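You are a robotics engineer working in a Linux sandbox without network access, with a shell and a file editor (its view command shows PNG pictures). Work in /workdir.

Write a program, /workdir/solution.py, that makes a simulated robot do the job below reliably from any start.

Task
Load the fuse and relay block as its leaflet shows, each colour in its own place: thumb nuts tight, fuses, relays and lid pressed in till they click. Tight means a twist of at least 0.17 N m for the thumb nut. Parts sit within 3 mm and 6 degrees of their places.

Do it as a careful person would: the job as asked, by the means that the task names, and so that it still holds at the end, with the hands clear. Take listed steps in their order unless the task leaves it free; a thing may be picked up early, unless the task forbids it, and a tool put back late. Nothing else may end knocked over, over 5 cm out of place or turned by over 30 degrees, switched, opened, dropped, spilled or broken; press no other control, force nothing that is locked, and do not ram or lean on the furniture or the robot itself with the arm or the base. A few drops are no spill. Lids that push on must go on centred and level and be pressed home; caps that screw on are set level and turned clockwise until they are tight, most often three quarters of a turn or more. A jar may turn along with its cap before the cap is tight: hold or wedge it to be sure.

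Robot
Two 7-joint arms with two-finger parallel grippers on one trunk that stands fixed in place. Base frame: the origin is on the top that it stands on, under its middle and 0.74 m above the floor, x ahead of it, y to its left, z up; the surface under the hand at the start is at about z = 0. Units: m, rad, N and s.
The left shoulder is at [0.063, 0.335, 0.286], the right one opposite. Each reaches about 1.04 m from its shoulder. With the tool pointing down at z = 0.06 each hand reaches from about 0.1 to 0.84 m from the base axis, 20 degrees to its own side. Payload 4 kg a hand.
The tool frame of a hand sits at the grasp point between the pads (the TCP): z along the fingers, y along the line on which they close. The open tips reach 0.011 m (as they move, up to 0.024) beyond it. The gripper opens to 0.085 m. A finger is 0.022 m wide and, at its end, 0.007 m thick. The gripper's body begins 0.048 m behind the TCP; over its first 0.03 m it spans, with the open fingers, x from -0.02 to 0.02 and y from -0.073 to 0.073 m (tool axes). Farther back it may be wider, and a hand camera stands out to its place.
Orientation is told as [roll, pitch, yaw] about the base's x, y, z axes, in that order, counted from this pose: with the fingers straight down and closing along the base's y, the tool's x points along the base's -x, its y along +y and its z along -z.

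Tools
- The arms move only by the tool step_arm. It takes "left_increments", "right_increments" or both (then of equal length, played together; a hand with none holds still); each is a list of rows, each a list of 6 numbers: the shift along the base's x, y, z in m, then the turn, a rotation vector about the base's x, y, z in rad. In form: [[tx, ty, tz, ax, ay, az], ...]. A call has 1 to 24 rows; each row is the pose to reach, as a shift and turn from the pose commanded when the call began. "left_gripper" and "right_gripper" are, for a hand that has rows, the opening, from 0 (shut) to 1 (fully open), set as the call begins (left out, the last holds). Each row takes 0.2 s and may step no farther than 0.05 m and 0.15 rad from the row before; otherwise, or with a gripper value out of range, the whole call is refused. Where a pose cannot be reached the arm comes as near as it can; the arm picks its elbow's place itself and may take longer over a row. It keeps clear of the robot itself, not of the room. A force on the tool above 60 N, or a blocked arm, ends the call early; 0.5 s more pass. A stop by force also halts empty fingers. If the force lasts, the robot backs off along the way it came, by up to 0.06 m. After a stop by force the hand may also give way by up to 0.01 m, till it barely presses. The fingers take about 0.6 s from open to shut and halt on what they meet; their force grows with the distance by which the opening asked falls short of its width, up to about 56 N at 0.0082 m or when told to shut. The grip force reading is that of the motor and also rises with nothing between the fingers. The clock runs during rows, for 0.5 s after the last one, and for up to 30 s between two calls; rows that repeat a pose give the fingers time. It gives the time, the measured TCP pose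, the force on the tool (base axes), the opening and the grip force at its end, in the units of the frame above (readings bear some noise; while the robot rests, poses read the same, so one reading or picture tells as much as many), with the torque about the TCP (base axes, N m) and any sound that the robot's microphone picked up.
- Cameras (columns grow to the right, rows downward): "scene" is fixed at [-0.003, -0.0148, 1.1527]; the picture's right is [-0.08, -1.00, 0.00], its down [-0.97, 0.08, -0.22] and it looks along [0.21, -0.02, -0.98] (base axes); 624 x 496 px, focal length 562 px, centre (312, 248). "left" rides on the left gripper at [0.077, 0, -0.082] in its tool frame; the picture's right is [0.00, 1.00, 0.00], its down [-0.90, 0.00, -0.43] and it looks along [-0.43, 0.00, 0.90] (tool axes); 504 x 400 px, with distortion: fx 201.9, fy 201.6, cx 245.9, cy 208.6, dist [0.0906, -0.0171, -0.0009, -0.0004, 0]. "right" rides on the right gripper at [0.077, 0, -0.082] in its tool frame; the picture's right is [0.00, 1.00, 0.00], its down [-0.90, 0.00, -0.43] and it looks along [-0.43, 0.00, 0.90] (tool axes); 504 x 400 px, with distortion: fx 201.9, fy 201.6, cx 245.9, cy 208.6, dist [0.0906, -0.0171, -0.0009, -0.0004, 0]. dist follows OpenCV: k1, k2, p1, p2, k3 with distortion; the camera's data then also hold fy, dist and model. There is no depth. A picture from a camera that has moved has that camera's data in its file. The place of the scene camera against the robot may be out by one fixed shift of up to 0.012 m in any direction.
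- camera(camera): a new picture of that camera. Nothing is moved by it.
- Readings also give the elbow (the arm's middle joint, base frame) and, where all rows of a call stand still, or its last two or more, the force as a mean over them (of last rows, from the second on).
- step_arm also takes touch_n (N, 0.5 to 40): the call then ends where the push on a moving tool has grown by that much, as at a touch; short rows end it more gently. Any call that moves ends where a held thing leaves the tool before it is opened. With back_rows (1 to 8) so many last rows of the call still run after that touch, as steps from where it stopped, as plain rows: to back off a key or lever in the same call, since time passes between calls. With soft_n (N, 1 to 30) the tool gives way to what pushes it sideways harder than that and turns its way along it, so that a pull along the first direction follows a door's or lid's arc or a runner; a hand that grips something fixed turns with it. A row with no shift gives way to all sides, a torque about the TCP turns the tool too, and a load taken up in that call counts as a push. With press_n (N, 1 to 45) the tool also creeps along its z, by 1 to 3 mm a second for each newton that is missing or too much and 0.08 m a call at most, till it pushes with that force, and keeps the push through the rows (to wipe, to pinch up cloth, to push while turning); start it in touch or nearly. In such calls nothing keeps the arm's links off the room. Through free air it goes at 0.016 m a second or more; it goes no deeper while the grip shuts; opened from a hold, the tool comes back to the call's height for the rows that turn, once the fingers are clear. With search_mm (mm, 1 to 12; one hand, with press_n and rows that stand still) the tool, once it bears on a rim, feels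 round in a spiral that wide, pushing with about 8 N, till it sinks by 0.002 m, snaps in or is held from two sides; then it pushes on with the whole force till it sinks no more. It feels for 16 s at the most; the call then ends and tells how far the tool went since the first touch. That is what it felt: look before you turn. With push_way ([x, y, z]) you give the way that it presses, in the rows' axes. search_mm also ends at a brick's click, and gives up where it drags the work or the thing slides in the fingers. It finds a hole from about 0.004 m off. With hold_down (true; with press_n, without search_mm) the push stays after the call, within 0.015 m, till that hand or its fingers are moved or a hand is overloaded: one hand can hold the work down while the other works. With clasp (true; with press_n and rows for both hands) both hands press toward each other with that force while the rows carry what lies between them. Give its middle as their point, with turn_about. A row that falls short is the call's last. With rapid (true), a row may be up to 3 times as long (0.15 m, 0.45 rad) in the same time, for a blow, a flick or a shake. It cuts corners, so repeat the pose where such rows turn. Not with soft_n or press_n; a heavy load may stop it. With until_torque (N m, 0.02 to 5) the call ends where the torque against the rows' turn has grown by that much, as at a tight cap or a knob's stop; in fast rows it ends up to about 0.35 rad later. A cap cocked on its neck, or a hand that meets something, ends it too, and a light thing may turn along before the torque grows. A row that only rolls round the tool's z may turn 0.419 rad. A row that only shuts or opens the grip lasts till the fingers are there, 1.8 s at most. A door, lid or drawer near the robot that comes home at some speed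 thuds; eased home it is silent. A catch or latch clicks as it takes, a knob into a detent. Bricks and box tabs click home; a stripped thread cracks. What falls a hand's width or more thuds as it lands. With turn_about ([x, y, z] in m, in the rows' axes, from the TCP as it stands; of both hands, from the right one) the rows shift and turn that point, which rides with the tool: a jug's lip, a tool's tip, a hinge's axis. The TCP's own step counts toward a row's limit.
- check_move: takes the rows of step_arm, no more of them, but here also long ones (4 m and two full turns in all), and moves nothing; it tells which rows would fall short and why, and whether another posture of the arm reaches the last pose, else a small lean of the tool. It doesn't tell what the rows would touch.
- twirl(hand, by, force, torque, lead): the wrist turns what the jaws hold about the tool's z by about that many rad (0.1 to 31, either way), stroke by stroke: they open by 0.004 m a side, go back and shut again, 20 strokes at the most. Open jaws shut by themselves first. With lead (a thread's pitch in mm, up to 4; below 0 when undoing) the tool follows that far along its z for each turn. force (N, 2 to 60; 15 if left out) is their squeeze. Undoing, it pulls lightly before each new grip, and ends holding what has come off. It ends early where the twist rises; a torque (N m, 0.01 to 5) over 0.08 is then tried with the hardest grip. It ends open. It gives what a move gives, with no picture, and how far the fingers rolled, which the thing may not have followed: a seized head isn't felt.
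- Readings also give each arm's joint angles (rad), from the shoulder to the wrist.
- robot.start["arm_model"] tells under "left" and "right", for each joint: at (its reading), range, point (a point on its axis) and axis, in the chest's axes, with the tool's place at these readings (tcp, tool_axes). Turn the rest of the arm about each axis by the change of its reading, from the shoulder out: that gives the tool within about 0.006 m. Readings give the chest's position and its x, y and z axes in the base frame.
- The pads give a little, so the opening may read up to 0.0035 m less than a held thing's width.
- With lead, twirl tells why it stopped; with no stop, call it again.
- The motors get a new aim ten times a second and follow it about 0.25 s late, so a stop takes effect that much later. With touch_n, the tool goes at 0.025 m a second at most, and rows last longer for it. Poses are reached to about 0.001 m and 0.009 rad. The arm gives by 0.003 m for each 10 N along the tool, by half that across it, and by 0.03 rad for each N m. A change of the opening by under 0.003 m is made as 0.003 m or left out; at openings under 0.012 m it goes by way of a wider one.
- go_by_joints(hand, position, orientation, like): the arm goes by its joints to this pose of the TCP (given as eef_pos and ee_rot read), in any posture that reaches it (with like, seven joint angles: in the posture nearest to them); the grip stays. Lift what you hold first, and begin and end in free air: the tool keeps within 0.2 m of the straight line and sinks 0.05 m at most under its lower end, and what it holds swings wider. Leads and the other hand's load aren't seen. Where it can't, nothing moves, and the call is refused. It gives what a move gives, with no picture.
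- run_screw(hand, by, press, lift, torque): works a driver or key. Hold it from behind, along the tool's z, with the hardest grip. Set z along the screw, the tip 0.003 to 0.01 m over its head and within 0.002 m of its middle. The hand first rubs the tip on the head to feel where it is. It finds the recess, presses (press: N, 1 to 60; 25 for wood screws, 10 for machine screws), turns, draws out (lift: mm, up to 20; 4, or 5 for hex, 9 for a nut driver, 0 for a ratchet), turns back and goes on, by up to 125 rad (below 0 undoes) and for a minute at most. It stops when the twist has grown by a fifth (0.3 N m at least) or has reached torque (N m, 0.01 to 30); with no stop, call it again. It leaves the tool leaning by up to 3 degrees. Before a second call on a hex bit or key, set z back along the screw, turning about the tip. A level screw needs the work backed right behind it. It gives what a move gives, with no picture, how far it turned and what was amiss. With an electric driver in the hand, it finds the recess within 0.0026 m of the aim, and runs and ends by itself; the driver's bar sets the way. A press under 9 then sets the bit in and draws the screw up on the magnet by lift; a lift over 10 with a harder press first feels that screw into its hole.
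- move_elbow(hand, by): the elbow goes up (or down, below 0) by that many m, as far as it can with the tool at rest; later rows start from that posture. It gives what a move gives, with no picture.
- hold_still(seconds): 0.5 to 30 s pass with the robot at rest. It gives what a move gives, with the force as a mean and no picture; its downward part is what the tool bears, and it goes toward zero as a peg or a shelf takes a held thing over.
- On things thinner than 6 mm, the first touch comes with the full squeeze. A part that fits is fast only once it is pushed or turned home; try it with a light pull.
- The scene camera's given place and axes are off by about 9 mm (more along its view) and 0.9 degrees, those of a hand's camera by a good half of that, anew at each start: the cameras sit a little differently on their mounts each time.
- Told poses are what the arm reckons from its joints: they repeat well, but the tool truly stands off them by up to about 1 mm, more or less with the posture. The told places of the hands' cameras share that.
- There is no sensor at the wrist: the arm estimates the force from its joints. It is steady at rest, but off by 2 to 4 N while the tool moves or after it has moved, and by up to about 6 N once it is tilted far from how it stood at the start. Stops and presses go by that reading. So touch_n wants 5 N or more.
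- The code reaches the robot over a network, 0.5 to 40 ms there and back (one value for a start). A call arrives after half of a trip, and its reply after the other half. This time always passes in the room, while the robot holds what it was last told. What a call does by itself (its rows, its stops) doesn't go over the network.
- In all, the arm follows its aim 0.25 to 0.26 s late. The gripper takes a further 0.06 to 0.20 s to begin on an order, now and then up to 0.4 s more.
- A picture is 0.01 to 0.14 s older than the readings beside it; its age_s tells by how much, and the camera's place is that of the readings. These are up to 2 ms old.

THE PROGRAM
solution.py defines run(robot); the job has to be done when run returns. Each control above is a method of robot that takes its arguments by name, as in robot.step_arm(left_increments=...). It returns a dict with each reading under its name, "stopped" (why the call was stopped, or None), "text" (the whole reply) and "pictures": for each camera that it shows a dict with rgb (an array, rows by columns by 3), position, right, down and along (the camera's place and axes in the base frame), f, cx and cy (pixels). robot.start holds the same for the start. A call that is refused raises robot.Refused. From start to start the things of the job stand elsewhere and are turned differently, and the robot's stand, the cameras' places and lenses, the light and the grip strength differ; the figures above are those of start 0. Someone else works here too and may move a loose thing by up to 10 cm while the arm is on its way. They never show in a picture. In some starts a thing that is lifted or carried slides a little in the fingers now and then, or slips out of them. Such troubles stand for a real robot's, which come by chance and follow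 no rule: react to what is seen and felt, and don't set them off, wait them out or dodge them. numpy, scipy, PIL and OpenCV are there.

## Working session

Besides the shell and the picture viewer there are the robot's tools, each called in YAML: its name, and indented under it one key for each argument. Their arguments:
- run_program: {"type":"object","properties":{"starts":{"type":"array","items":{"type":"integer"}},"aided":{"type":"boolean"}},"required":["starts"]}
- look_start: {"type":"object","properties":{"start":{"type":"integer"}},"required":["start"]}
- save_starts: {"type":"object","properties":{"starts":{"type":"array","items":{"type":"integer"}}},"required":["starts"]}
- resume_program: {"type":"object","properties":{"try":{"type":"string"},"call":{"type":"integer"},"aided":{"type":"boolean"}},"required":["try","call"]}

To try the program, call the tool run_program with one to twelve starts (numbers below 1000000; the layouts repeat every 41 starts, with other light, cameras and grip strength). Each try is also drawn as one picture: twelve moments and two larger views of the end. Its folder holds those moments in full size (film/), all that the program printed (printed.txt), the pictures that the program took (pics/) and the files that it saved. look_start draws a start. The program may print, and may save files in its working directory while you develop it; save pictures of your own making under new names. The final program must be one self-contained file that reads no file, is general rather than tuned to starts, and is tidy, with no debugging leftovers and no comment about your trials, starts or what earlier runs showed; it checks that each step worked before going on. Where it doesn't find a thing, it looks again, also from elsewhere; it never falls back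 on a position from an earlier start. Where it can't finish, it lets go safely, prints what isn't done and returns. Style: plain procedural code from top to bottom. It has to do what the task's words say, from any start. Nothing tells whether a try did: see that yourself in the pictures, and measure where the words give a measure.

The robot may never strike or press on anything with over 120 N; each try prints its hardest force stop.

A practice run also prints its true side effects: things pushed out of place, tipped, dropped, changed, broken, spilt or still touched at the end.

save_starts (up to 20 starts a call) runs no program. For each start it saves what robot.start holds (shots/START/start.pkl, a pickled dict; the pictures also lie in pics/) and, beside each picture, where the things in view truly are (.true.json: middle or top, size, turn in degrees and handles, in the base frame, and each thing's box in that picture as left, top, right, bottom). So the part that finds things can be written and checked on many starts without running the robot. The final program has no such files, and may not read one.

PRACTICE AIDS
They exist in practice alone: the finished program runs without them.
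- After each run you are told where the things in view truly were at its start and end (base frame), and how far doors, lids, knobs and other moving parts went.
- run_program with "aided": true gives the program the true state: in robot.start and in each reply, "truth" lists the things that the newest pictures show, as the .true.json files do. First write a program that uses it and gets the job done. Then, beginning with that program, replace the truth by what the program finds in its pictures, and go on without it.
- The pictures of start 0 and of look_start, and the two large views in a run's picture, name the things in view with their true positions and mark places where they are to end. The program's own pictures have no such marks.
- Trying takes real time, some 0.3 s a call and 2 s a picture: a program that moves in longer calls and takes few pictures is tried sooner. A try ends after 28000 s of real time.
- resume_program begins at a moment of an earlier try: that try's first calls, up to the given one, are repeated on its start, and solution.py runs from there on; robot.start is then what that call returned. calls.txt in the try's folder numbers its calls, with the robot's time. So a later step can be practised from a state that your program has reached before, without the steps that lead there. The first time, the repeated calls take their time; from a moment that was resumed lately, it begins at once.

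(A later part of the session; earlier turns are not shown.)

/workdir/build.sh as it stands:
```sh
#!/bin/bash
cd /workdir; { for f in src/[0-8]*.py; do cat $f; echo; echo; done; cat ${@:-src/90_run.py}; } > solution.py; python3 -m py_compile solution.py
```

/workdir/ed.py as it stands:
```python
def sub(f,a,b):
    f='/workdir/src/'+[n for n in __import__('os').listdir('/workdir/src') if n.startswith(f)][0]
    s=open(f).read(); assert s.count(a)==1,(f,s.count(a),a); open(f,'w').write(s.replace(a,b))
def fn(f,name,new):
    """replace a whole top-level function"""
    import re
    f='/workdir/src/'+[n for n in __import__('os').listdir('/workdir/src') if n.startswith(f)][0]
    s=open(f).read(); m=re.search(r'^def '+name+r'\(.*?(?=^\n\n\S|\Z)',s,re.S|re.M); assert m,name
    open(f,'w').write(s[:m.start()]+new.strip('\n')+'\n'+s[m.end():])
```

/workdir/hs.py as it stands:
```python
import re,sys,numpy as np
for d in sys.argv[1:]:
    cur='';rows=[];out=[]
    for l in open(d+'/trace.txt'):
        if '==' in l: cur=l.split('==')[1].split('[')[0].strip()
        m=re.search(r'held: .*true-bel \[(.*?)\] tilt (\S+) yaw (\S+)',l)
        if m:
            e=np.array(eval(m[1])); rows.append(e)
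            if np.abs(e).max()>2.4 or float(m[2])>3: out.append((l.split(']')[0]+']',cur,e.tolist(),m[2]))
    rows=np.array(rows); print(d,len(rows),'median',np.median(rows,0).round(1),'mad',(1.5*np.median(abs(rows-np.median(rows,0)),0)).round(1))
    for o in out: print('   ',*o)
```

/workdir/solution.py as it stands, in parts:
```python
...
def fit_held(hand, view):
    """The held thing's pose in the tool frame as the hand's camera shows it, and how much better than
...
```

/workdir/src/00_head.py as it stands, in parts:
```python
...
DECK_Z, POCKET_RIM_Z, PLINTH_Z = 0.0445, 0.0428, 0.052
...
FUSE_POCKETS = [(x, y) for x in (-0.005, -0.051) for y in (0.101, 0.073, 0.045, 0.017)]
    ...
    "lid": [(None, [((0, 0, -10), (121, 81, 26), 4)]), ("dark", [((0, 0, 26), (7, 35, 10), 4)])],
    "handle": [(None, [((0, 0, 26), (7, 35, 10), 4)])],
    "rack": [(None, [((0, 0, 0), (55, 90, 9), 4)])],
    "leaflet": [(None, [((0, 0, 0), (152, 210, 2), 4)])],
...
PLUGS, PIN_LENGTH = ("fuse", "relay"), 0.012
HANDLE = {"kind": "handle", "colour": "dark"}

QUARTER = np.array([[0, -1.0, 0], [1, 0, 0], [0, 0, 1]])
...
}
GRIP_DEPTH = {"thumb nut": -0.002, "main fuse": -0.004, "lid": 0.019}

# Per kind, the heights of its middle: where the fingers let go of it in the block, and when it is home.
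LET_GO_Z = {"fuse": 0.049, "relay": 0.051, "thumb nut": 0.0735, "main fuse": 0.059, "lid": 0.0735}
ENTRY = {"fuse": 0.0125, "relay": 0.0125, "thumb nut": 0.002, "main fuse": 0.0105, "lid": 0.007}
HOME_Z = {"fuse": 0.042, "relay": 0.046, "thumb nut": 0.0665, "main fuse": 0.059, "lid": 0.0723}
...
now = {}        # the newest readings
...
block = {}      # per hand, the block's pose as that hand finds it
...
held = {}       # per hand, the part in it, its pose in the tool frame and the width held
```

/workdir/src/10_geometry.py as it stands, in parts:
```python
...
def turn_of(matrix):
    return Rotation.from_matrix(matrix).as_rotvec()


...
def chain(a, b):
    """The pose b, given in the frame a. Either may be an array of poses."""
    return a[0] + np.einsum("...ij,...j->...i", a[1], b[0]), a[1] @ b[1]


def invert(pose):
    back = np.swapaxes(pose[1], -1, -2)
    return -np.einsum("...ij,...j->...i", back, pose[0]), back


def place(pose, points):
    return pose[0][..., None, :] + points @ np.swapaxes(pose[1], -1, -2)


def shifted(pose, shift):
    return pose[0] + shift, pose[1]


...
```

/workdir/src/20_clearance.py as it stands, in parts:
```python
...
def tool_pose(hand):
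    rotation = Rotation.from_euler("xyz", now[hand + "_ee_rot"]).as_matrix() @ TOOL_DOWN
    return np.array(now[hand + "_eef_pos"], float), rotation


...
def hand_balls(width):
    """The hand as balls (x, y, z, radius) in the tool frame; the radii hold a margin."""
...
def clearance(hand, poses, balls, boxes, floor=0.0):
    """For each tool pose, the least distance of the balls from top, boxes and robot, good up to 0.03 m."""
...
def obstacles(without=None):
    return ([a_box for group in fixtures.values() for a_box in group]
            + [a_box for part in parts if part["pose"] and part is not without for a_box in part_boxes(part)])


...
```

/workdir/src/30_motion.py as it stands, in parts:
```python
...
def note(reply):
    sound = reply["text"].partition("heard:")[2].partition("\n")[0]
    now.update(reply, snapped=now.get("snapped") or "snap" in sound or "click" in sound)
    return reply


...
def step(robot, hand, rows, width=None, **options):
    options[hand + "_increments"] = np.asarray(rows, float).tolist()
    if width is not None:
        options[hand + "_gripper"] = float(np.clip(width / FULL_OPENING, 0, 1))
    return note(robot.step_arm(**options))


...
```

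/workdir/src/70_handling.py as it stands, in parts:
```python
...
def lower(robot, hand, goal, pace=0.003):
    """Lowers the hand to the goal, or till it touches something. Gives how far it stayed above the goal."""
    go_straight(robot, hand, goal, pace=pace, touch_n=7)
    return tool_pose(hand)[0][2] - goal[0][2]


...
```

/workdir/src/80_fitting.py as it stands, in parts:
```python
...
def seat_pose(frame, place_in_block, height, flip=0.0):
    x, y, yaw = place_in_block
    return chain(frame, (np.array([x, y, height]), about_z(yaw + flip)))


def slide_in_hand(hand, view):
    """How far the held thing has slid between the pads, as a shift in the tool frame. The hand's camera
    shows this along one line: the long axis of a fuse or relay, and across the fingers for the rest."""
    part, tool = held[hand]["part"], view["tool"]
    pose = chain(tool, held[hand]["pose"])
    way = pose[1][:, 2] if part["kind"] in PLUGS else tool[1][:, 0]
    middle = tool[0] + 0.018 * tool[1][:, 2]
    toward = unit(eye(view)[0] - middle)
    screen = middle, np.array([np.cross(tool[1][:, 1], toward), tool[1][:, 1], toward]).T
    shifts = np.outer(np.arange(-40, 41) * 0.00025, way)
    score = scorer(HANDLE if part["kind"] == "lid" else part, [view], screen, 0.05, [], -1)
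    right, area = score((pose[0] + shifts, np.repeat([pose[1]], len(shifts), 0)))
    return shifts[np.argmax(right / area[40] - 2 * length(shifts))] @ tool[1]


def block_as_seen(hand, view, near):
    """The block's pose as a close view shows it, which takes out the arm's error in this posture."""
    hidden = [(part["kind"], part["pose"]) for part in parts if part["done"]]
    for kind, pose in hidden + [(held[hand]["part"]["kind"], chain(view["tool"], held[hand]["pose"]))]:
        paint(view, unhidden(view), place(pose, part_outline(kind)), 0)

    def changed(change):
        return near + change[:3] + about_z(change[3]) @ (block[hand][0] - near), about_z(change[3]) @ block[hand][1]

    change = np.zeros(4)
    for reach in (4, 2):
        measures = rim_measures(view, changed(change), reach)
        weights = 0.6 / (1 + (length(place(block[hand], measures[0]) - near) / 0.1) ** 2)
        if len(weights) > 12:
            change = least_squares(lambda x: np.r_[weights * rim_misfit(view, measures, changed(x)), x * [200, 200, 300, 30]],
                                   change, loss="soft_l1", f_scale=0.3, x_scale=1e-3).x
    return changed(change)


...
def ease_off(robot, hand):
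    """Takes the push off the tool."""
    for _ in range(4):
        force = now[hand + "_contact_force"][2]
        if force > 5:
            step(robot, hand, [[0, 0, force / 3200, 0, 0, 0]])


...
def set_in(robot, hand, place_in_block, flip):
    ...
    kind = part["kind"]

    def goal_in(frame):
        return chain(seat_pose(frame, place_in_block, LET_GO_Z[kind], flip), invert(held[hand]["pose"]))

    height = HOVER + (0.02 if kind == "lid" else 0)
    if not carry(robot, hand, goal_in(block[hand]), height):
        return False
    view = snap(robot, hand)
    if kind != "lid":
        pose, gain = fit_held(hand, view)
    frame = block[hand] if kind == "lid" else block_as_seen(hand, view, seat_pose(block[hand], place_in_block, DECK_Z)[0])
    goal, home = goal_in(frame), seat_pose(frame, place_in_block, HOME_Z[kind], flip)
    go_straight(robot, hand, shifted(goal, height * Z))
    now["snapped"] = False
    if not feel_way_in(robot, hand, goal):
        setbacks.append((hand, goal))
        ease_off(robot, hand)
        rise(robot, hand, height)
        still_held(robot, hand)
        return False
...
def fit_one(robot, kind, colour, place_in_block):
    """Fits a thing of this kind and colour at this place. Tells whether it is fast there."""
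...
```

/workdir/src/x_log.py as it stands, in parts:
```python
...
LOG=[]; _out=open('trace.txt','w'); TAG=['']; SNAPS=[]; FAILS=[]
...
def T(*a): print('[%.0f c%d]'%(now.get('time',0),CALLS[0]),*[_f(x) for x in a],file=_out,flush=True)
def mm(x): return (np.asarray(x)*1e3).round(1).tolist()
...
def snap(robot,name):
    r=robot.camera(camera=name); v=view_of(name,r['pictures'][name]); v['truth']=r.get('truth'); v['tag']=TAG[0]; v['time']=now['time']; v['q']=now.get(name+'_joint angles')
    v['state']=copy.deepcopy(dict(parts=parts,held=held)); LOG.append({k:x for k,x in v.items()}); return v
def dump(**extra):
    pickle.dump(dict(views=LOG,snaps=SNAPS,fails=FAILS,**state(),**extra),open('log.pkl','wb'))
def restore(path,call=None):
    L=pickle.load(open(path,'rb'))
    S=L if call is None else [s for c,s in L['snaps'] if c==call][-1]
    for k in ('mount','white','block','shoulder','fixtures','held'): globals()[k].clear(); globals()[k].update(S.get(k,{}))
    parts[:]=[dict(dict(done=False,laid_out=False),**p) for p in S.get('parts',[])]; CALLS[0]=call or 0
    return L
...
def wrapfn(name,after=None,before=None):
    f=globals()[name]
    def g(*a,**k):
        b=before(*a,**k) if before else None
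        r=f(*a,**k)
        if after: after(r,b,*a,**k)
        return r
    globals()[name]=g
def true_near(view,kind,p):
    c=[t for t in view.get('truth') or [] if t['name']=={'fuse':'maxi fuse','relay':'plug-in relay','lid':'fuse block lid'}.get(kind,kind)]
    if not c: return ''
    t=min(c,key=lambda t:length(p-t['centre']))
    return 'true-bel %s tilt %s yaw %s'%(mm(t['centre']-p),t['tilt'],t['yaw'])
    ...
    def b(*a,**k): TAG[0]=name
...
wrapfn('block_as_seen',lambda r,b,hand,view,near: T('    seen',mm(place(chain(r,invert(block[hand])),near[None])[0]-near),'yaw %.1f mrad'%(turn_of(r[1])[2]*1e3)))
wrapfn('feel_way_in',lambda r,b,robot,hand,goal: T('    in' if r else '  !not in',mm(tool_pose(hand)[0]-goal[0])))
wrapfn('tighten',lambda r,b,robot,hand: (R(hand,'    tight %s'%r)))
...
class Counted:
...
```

View /workdir/v/a.png

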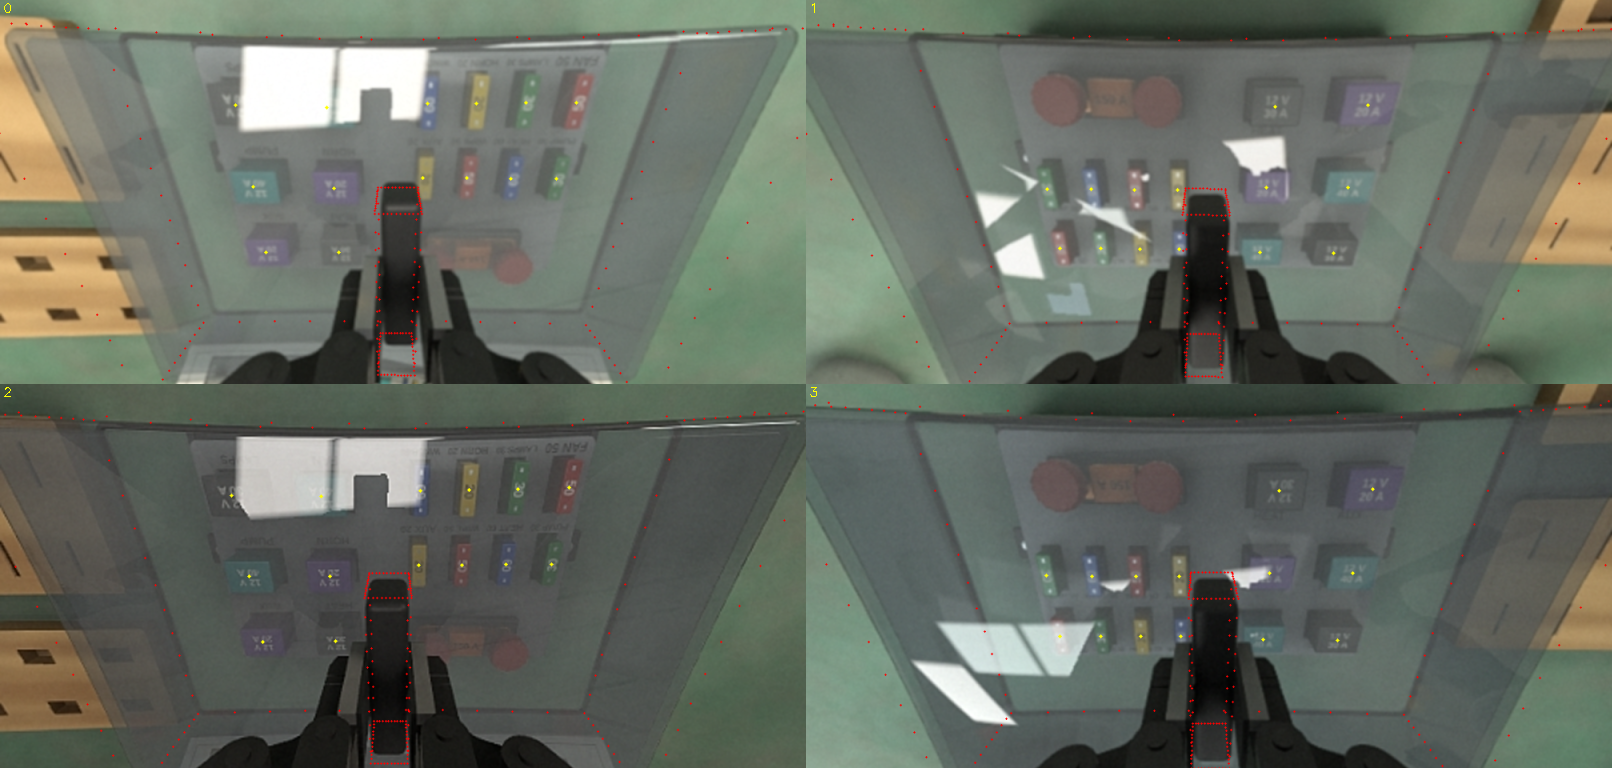

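```bash
cd /workdir
cat > /tmp/e5.py <<'E'
import sys,re; sys.path.insert(0,'/workdir')
from ed import *
f='/workdir/src/80_fitting.py'; s=open(f).read()
i=s.index('def slide_in_hand'); j=s.index('def block_as_seen'); open(f,'w').write(s[:i]+s[j:])
sub('00','''    "handle": [(None, [((0, 0, 26), (7, 35, 10), 4)])],
''','')
sub('00','''HANDLE = {"kind": "handle", "colour": "dark"}
''','')
sub('80','''    view = snap(robot, hand)
    if kind != "lid":
        pose, gain = fit_held(hand, view)
    frame = block[hand] if kind == "lid" else block_as_seen(hand, view, seat_pose(block[hand], place_in_block, DECK_Z)[0])
''','''    frame = block[hand] if kind == "lid" else block_as_seen(robot, hand, seat_pose(block[hand], place_in_block, DECK_Z)[0])
''')
sub('80','''def block_as_seen(hand, view, near):
    """The block's pose as a close view shows it, which takes out the arm's error in this posture."""
''','''def block_as_seen(robot, hand, near):
    """The block's pose as a close view shows it, which takes out the arm's error in this posture."""
    view = snap(robot, hand)
''')
sub('80','x * [200, 200, 300, 30]','x * [500, 500, 700, 100]')
sub('00','LET_GO_Z = {"fuse": 0.049,','LET_GO_Z = {"fuse": 0.046,')
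sub('00','ENTRY = {"fuse": 0.0125,','ENTRY = {"fuse": 0.0155,')
sub('00','"thumb nut": -0.002,','"thumb nut": 0.003,')
f='/workdir/src/x_log.py'; s=open(f).read()
i=s.index('def _fh'); j=s.index("wrapfn('feel_way_in'")
open(f,'w').write(s[:i]+'''def _bs(r,b,robot,hand,near):
    v=LOG[-1]; w=chain(v['tool'],held[hand]['pose'])
    T('    held: seen',mm(place(chain(r,invert(block[hand])),near[None])[0]-near),'%.0fmrad'%(turn_of(r[1])[2]*1e3),true_near(v,held[hand]['part']['kind'],w[0]))
wrapfn('block_as_seen',_bs)
'''+s[j:])
E
python3 /tmp/e5.py; cat > src/x_e9.py <<'E'
def tr(kind,p): return true_near({'truth':now['truth']},kind,p)
def feel_way_in(robot,hand,goal):
    kind=held[hand]['part']['kind']
    T('grip',mm(held[hand]['pose'][0]),'lowest ball',mm(clearance(None,(goal[0][None],goal[1][None]),hand_balls(.029),obstacles())))
    lower(robot,hand,shifted(goal,.009*Z))
    for k in range(13):
        step(robot,hand,[[0,0,-.001,0,0,0]]*2); p=chain(tool_pose(hand),held[hand]['pose'])[0]
        T(k,'cmd',8-k,'at',mm(tool_pose(hand)[0]-goal[0]),'F',now[hand+'_contact_force'],'bel z',mm(p[2]),tr(kind,p),now['snapped'])
    ease_off(robot,hand)
    return True
wrapfn('let_go',lambda r,b,robot,hand,gap: T('let go',tr('fuse',b['pose'][0]),mm(b['pose'][0])),lambda robot,hand,gap: held[hand]['part'])
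def run(robot):
    restore('/workdir/runs/019_start3/log.pkl',226); note(robot.start); robot=Counted(robot)
    for c,p in (('green',0),('blue',1)): fit_one(robot,'fuse',c,(*FUSE_POCKETS[p],np.pi/2))
    dump()
E
./build.sh src/90_run.py src/x_log.py src/x_e9.py
```

```text
(no output)
```

resume_program:
  try: "019_start3"
  call: 226
  aided: true

```text
start 3: the program ran to its end; ended at 870 s after 95 calls; force stops 0; side effects: none; picture: runs/020_start3/film.png
truly, at the start (base frame, m): main fuse middle [0.261, 0.543, 0.007], turned -28.0 degrees; maxi fuse middle [0.468, 0.053, 0.005], turned -8.0 degrees; maxi fuse middle [0.097, 0.048, 0.005], turned -102.0 degrees; maxi fuse middle [0.431, 0.164, 0.005], turned 11.0 degrees; maxi fuse middle [0.306, -0.34, 0.005], turned 22.0 degrees; maxi fuse middle [0.356, -0.273, 0.005], turned -132.0 degrees; maxi fuse middle [0.21, -0.269, 0.005], turned 63.0 degrees; maxi fuse middle [0.175, 0.247, 0.005], turned 7.0 degrees; maxi fuse middle [0.6, -0.11, 0.005], turned -87.0 degrees; plug-in relay middle [0.491, -0.332, 0.011], turned -15.0 degrees; plug-in relay middle [0.62, -0.162, 0.011], turned -86.0 degrees; plug-in relay middle [0.2, 0.048, 0.011], turned 7.0 degrees; plug-in relay middle [0.497, -0.26, 0.011], turned 98.0 degrees; plug-in relay middle [0.118, -0.082, 0.011], turned 174.0 degrees; thumb nut middle [0.183, 0.386, 0.013], turned 50.0 degrees; fuse block lid middle [0.443, 0.512, 0.036], turned -91.0 degrees
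truly, at the end (base frame, m): main fuse middle [0.377, 0.211, 0.059], turned 91.0 degrees; maxi fuse middle [0.468, 0.053, 0.005], turned -8.0 degrees; maxi fuse middle [0.32, 0.261, 0.041], turned -90.0 degrees; maxi fuse middle [0.431, 0.164, 0.005], turned 11.0 degrees; maxi fuse middle [0.32, 0.233, 0.042], turned -90.0 degrees; maxi fuse middle [0.356, -0.273, 0.005], turned -132.0 degrees; maxi fuse middle [0.21, -0.269, 0.005], turned 63.0 degrees; maxi fuse middle [0.175, 0.247, 0.005], turned 7.0 degrees; maxi fuse middle [0.6, -0.11, 0.005], turned -87.0 degrees; plug-in relay middle [0.491, -0.332, 0.011], turned -15.0 degrees; plug-in relay middle [0.62, -0.162, 0.011], turned -86.0 degrees; plug-in relay middle [0.2, 0.048, 0.011], turned 7.0 degrees; plug-in relay middle [0.497, -0.26, 0.011], turned 98.0 degrees; plug-in relay middle [0.118, -0.082, 0.011], turned 174.0 degrees; thumb nut middle [0.377, 0.236, 0.067], turned -145.0 degrees; thumb nut middle [0.377, 0.186, 0.066], turned -46.0 degrees
```

```bash
cd /workdir && cat runs/020_start3/trace.txt | cut -d']' -f2- | sed 's/true-bel/tb/; s/ tilt/ t/; s/ yaw.*0 / /' | cut -c1-130
```

```text
 == green fuse [-5.0, 101.0]
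   take right stage [96.1, 46.2, 4.5] up[1.0, 0.0, 0.0] v-0.1 w29 gap8 t30
     refit [1.3, 0.1, 0.0] 0.5deg fill 0.75 tb [-0.4, 1.6, 0.5] t 90 yaw -102.0
 let go tb [0.1, -1.1, 0.4] t 90 [93.9, 237.1, 4.6]
     refit [-0.0, -1.2, 0.0] 0.2deg fill 0.71 tb [-0.2, -0.4, 0.5] t 90 yaw 121.0
     set down True [94.2, 237.7, 4.5] [-0.0, -1.2, 0.0]
   take right direct [94.2, 236.4, 4.5] up[1.0, 0.0, 0.0] v0.1 w29 gap8 t60
     refit [0.3, 0.0, 0.0] 1.5deg fill 0.71 tb [-0.5, -0.4, 0.5] t 90 yaw 121.0
     held: seen [-0.5, 0.9, -0.4] 3mrad tb [0.1, -1.0, 0.4] t 1 yaw -90.0
 grip [-2.9, 0.0, 32.2] lowest ball [1.4]
 0 cmd 8 at [-0.2, -0.3, 8.4] F [-1.5, -1.2, 1.3] bel z 53.9 tb [-0.4, -0.9, 0.1] t 1 False
 1 cmd 7 at [-0.3, -0.3, 7.2] F [-1.1, -2.3, 1.0] bel z 52.7 tb [-0.3, -0.9, 0.3] t 1 False
 2 cmd 6 at [-0.4, 0.3, 6.7] F [-1.1, -0.6, 0.7] bel z 52.2 tb [-0.2, -0.5, -0.2] t 1 False
 3 cmd 5 at [-0.3, 0.3, 6.3] F [-1.3, -1.1, 1.9] bel z 51.8 tb [-0.3, -0.5, 0.2] t 1 False
 4 cmd 4 at [-0.1, 0.0, 5.6] F [-1.7, -2.4, 3.8] bel z 51.1 tb [-0.5, -0.2, -0.1] t 1 False
 5 cmd 3 at [-0.1, 0.0, 5.5] F [-2.0, -2.9, 4.6] bel z 51.0 tb [-0.5, -0.2, -0.0] t 1 False
 6 cmd 2 at [0.1, 0.1, 4.9] F [-1.5, -2.1, 4.5] bel z 50.4 tb [-0.7, -0.3, 0.6] t 1 False
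 7 cmd 1 at [0.1, 0.1, 4.8] F [-1.7, -2.4, 5.3] bel z 50.3 tb [-0.7, -0.3, -0.3] t 1 False
 8 cmd 0 at [0.3, 0.1, 4.3] F [-2.4, -2.7, 7.2] bel z 49.8 tb [-0.9, -0.4, 0.2] t 1 False
 9 cmd -1 at [0.4, 0.1, 2.4] F [-2.0, -3.3, 6.9] bel z 47.9 tb [-0.0, -0.4, 0.1] t 1 False
 10 cmd -2 at [0.4, 0.1, 2.4] F [-2.0, -3.3, 6.9] bel z 47.9 tb [-0.0, -0.4, 0.1] t 1 False
 11 cmd -3 at [0.4, 0.1, 2.0] F [-2.9, -3.4, 9.2] bel z 47.5 tb [-0.0, -0.4, 0.5] t 1 False
 12 cmd -4 at [0.3, 0.0, 1.9] F [-1.5, -2.6, 9.1] bel z 47.5 tb [-0.0, -0.3, 0.5] t 1 False
 let go tb [-0.1, -0.4, 0.6] t 1 [320.1, 261.4, 47.4]
       step p [319.0, 262.0, 88.5] F [0.0, 1.0, 2.5] w 0.0 | stopped in row 12 (right hand): TOUCH
     push from 6.7 to 0.1 F [-1.9, -0.1, 24.1] drift [-0.1, -0.1] 0.009
 == blue fuse [-5.0, 73.0]
   take right direct [306.7, -340.1, 4.5] up[1.0, 0.0, 0.0] v-0.3 w29 gap8 t60
     refit [-0.8, -1.1, 0.0] 0.3deg fill 0.85 tb [0.1, 1.1, 0.5] t 90 yaw 22.0
     held: seen [0.1, 0.0, -0.1] 3mrad tb [-0.1, -0.0, 0.3] t 1 yaw -90.0
 grip [-2.9, 0.0, 32.2] lowest ball [1.7]
 0 cmd 8 at [0.1, 0.1, 8.5] F [-2.5, -0.7, 1.4] bel z 54.6 tb [-0.4, -0.7, 0.4] t 1 False
 1 cmd 7 at [-0.2, -0.1, 7.2] F [0.3, -1.0, 0.3] bel z 53.3 tb [-0.1, -0.5, 0.7] t 1 False
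 2 cmd 6 at [0.0, -0.0, 6.2] F [1.2, 0.5, -0.8] bel z 52.3 tb [-0.3, -0.6, 0.7] t 2 False
 3 cmd 5 at [0.7, -0.3, 5.9] F [1.0, -1.7, 1.4] bel z 52.0 tb [-0.2, -0.2, 0.0] t 2 False
 4 cmd 4 at [0.7, -0.3, 5.9] F [1.6, -1.7, 1.3] bel z 52.0 tb [-0.2, -0.3, 0.0] t 2 False
 5 cmd 3 at [0.3, -0.3, 4.9] F [-0.6, -1.4, 3.4] bel z 51.0 tb [-0.8, -0.3, 0.0] t 2 False
 6 cmd 2 at [0.3, -0.3, 4.8] F [-0.8, -2.2, 5.0] bel z 50.9 tb [-0.8, -0.3, 0.1] t 2 False
 7 cmd 1 at [0.3, -0.3, 4.5] F [-0.8, -3.1, 6.0] bel z 50.6 tb [-0.8, -0.3, 0.4] t 2 False
 8 cmd 0 at [0.3, -0.3, 4.0] F [-0.5, -2.4, 7.8] bel z 50.1 tb [-0.8, -0.4, -0.1] t 2 False
 9 cmd -1 at [0.1, -0.4, 3.6] F [-0.8, -2.7, 8.4] bel z 49.7 tb [-0.6, -0.3, 0.3] t 2 False
 10 cmd -2 at [0.2, -0.4, 3.2] F [-1.0, -3.0, 8.3] bel z 49.3 tb [-0.7, -0.3, 0.7] t 2 False
 11 cmd -3 at [0.4, -0.2, 1.1] F [-1.8, -3.8, 8.2] bel z 47.2 tb [0.1, -0.4, 0.8] t 2 False
 12 cmd -4 at [0.4, -0.2, 1.1] F [-1.9, -3.7, 8.1] bel z 47.2 tb [0.1, -0.4, 0.8] t 2 False
 let go tb [0.1, 0.5, 0.7] t 1 [320.9, 232.5, 47.3]
       step p [320.5, 232.8, 88.4] F [-1.5, -0.3, 2.8] w 0.0 | stopped in row 12 (right hand): TOUCH
     push from 6.2 to 0.2 F [-0.2, -3.1, 22.9] drift [-0.4, 0.1] 0.011
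```

```bash
cd /workdir; ls; wc -l src/*.py
```

```text
__pycache__
an.sh
build.sh
cols.npy
corr0_right.npy
crop.py
ed.py
hs.py
lg.py
m2.py
mont.py
off.py
pics
runs
shots
solution.py
src
start0
t1.py
t10.py
t11.py
t12.py
t13.py
t14.py
t15.py
t16.py
t17.py
t18.py
t19.py
t2.py
t20.py
t21.py
t22.py
t23.py
t24.py
t3.py
t4.py
t5.py
t6.py
t7.py
t8.py
t9.py
v
vis.py
   109 src/00_head.py
    81 src/10_geometry.py
   111 src/20_clearance.py
   184 src/30_motion.py
   144 src/40_camera.py
   153 src/45_block.py
    91 src/50_shapes.py
   228 src/55_fit.py
    72 src/60_leaflet.py
   196 src/65_grips.py
   180 src/70_handling.py
   170 src/80_fitting.py
    77 src/90_run.py
    37 src/x_base.py
    35 src/x_e2.py
    23 src/x_e3.py
    19 src/x_e4.py
    50 src/x_e5.py
    18 src/x_e6.py
    45 src/x_e7.py
    15 src/x_e8.py
    15 src/x_e9.py
    41 src/x_h.py
    81 src/x_log.py
     6 src/x_run.py
  2181 total
```

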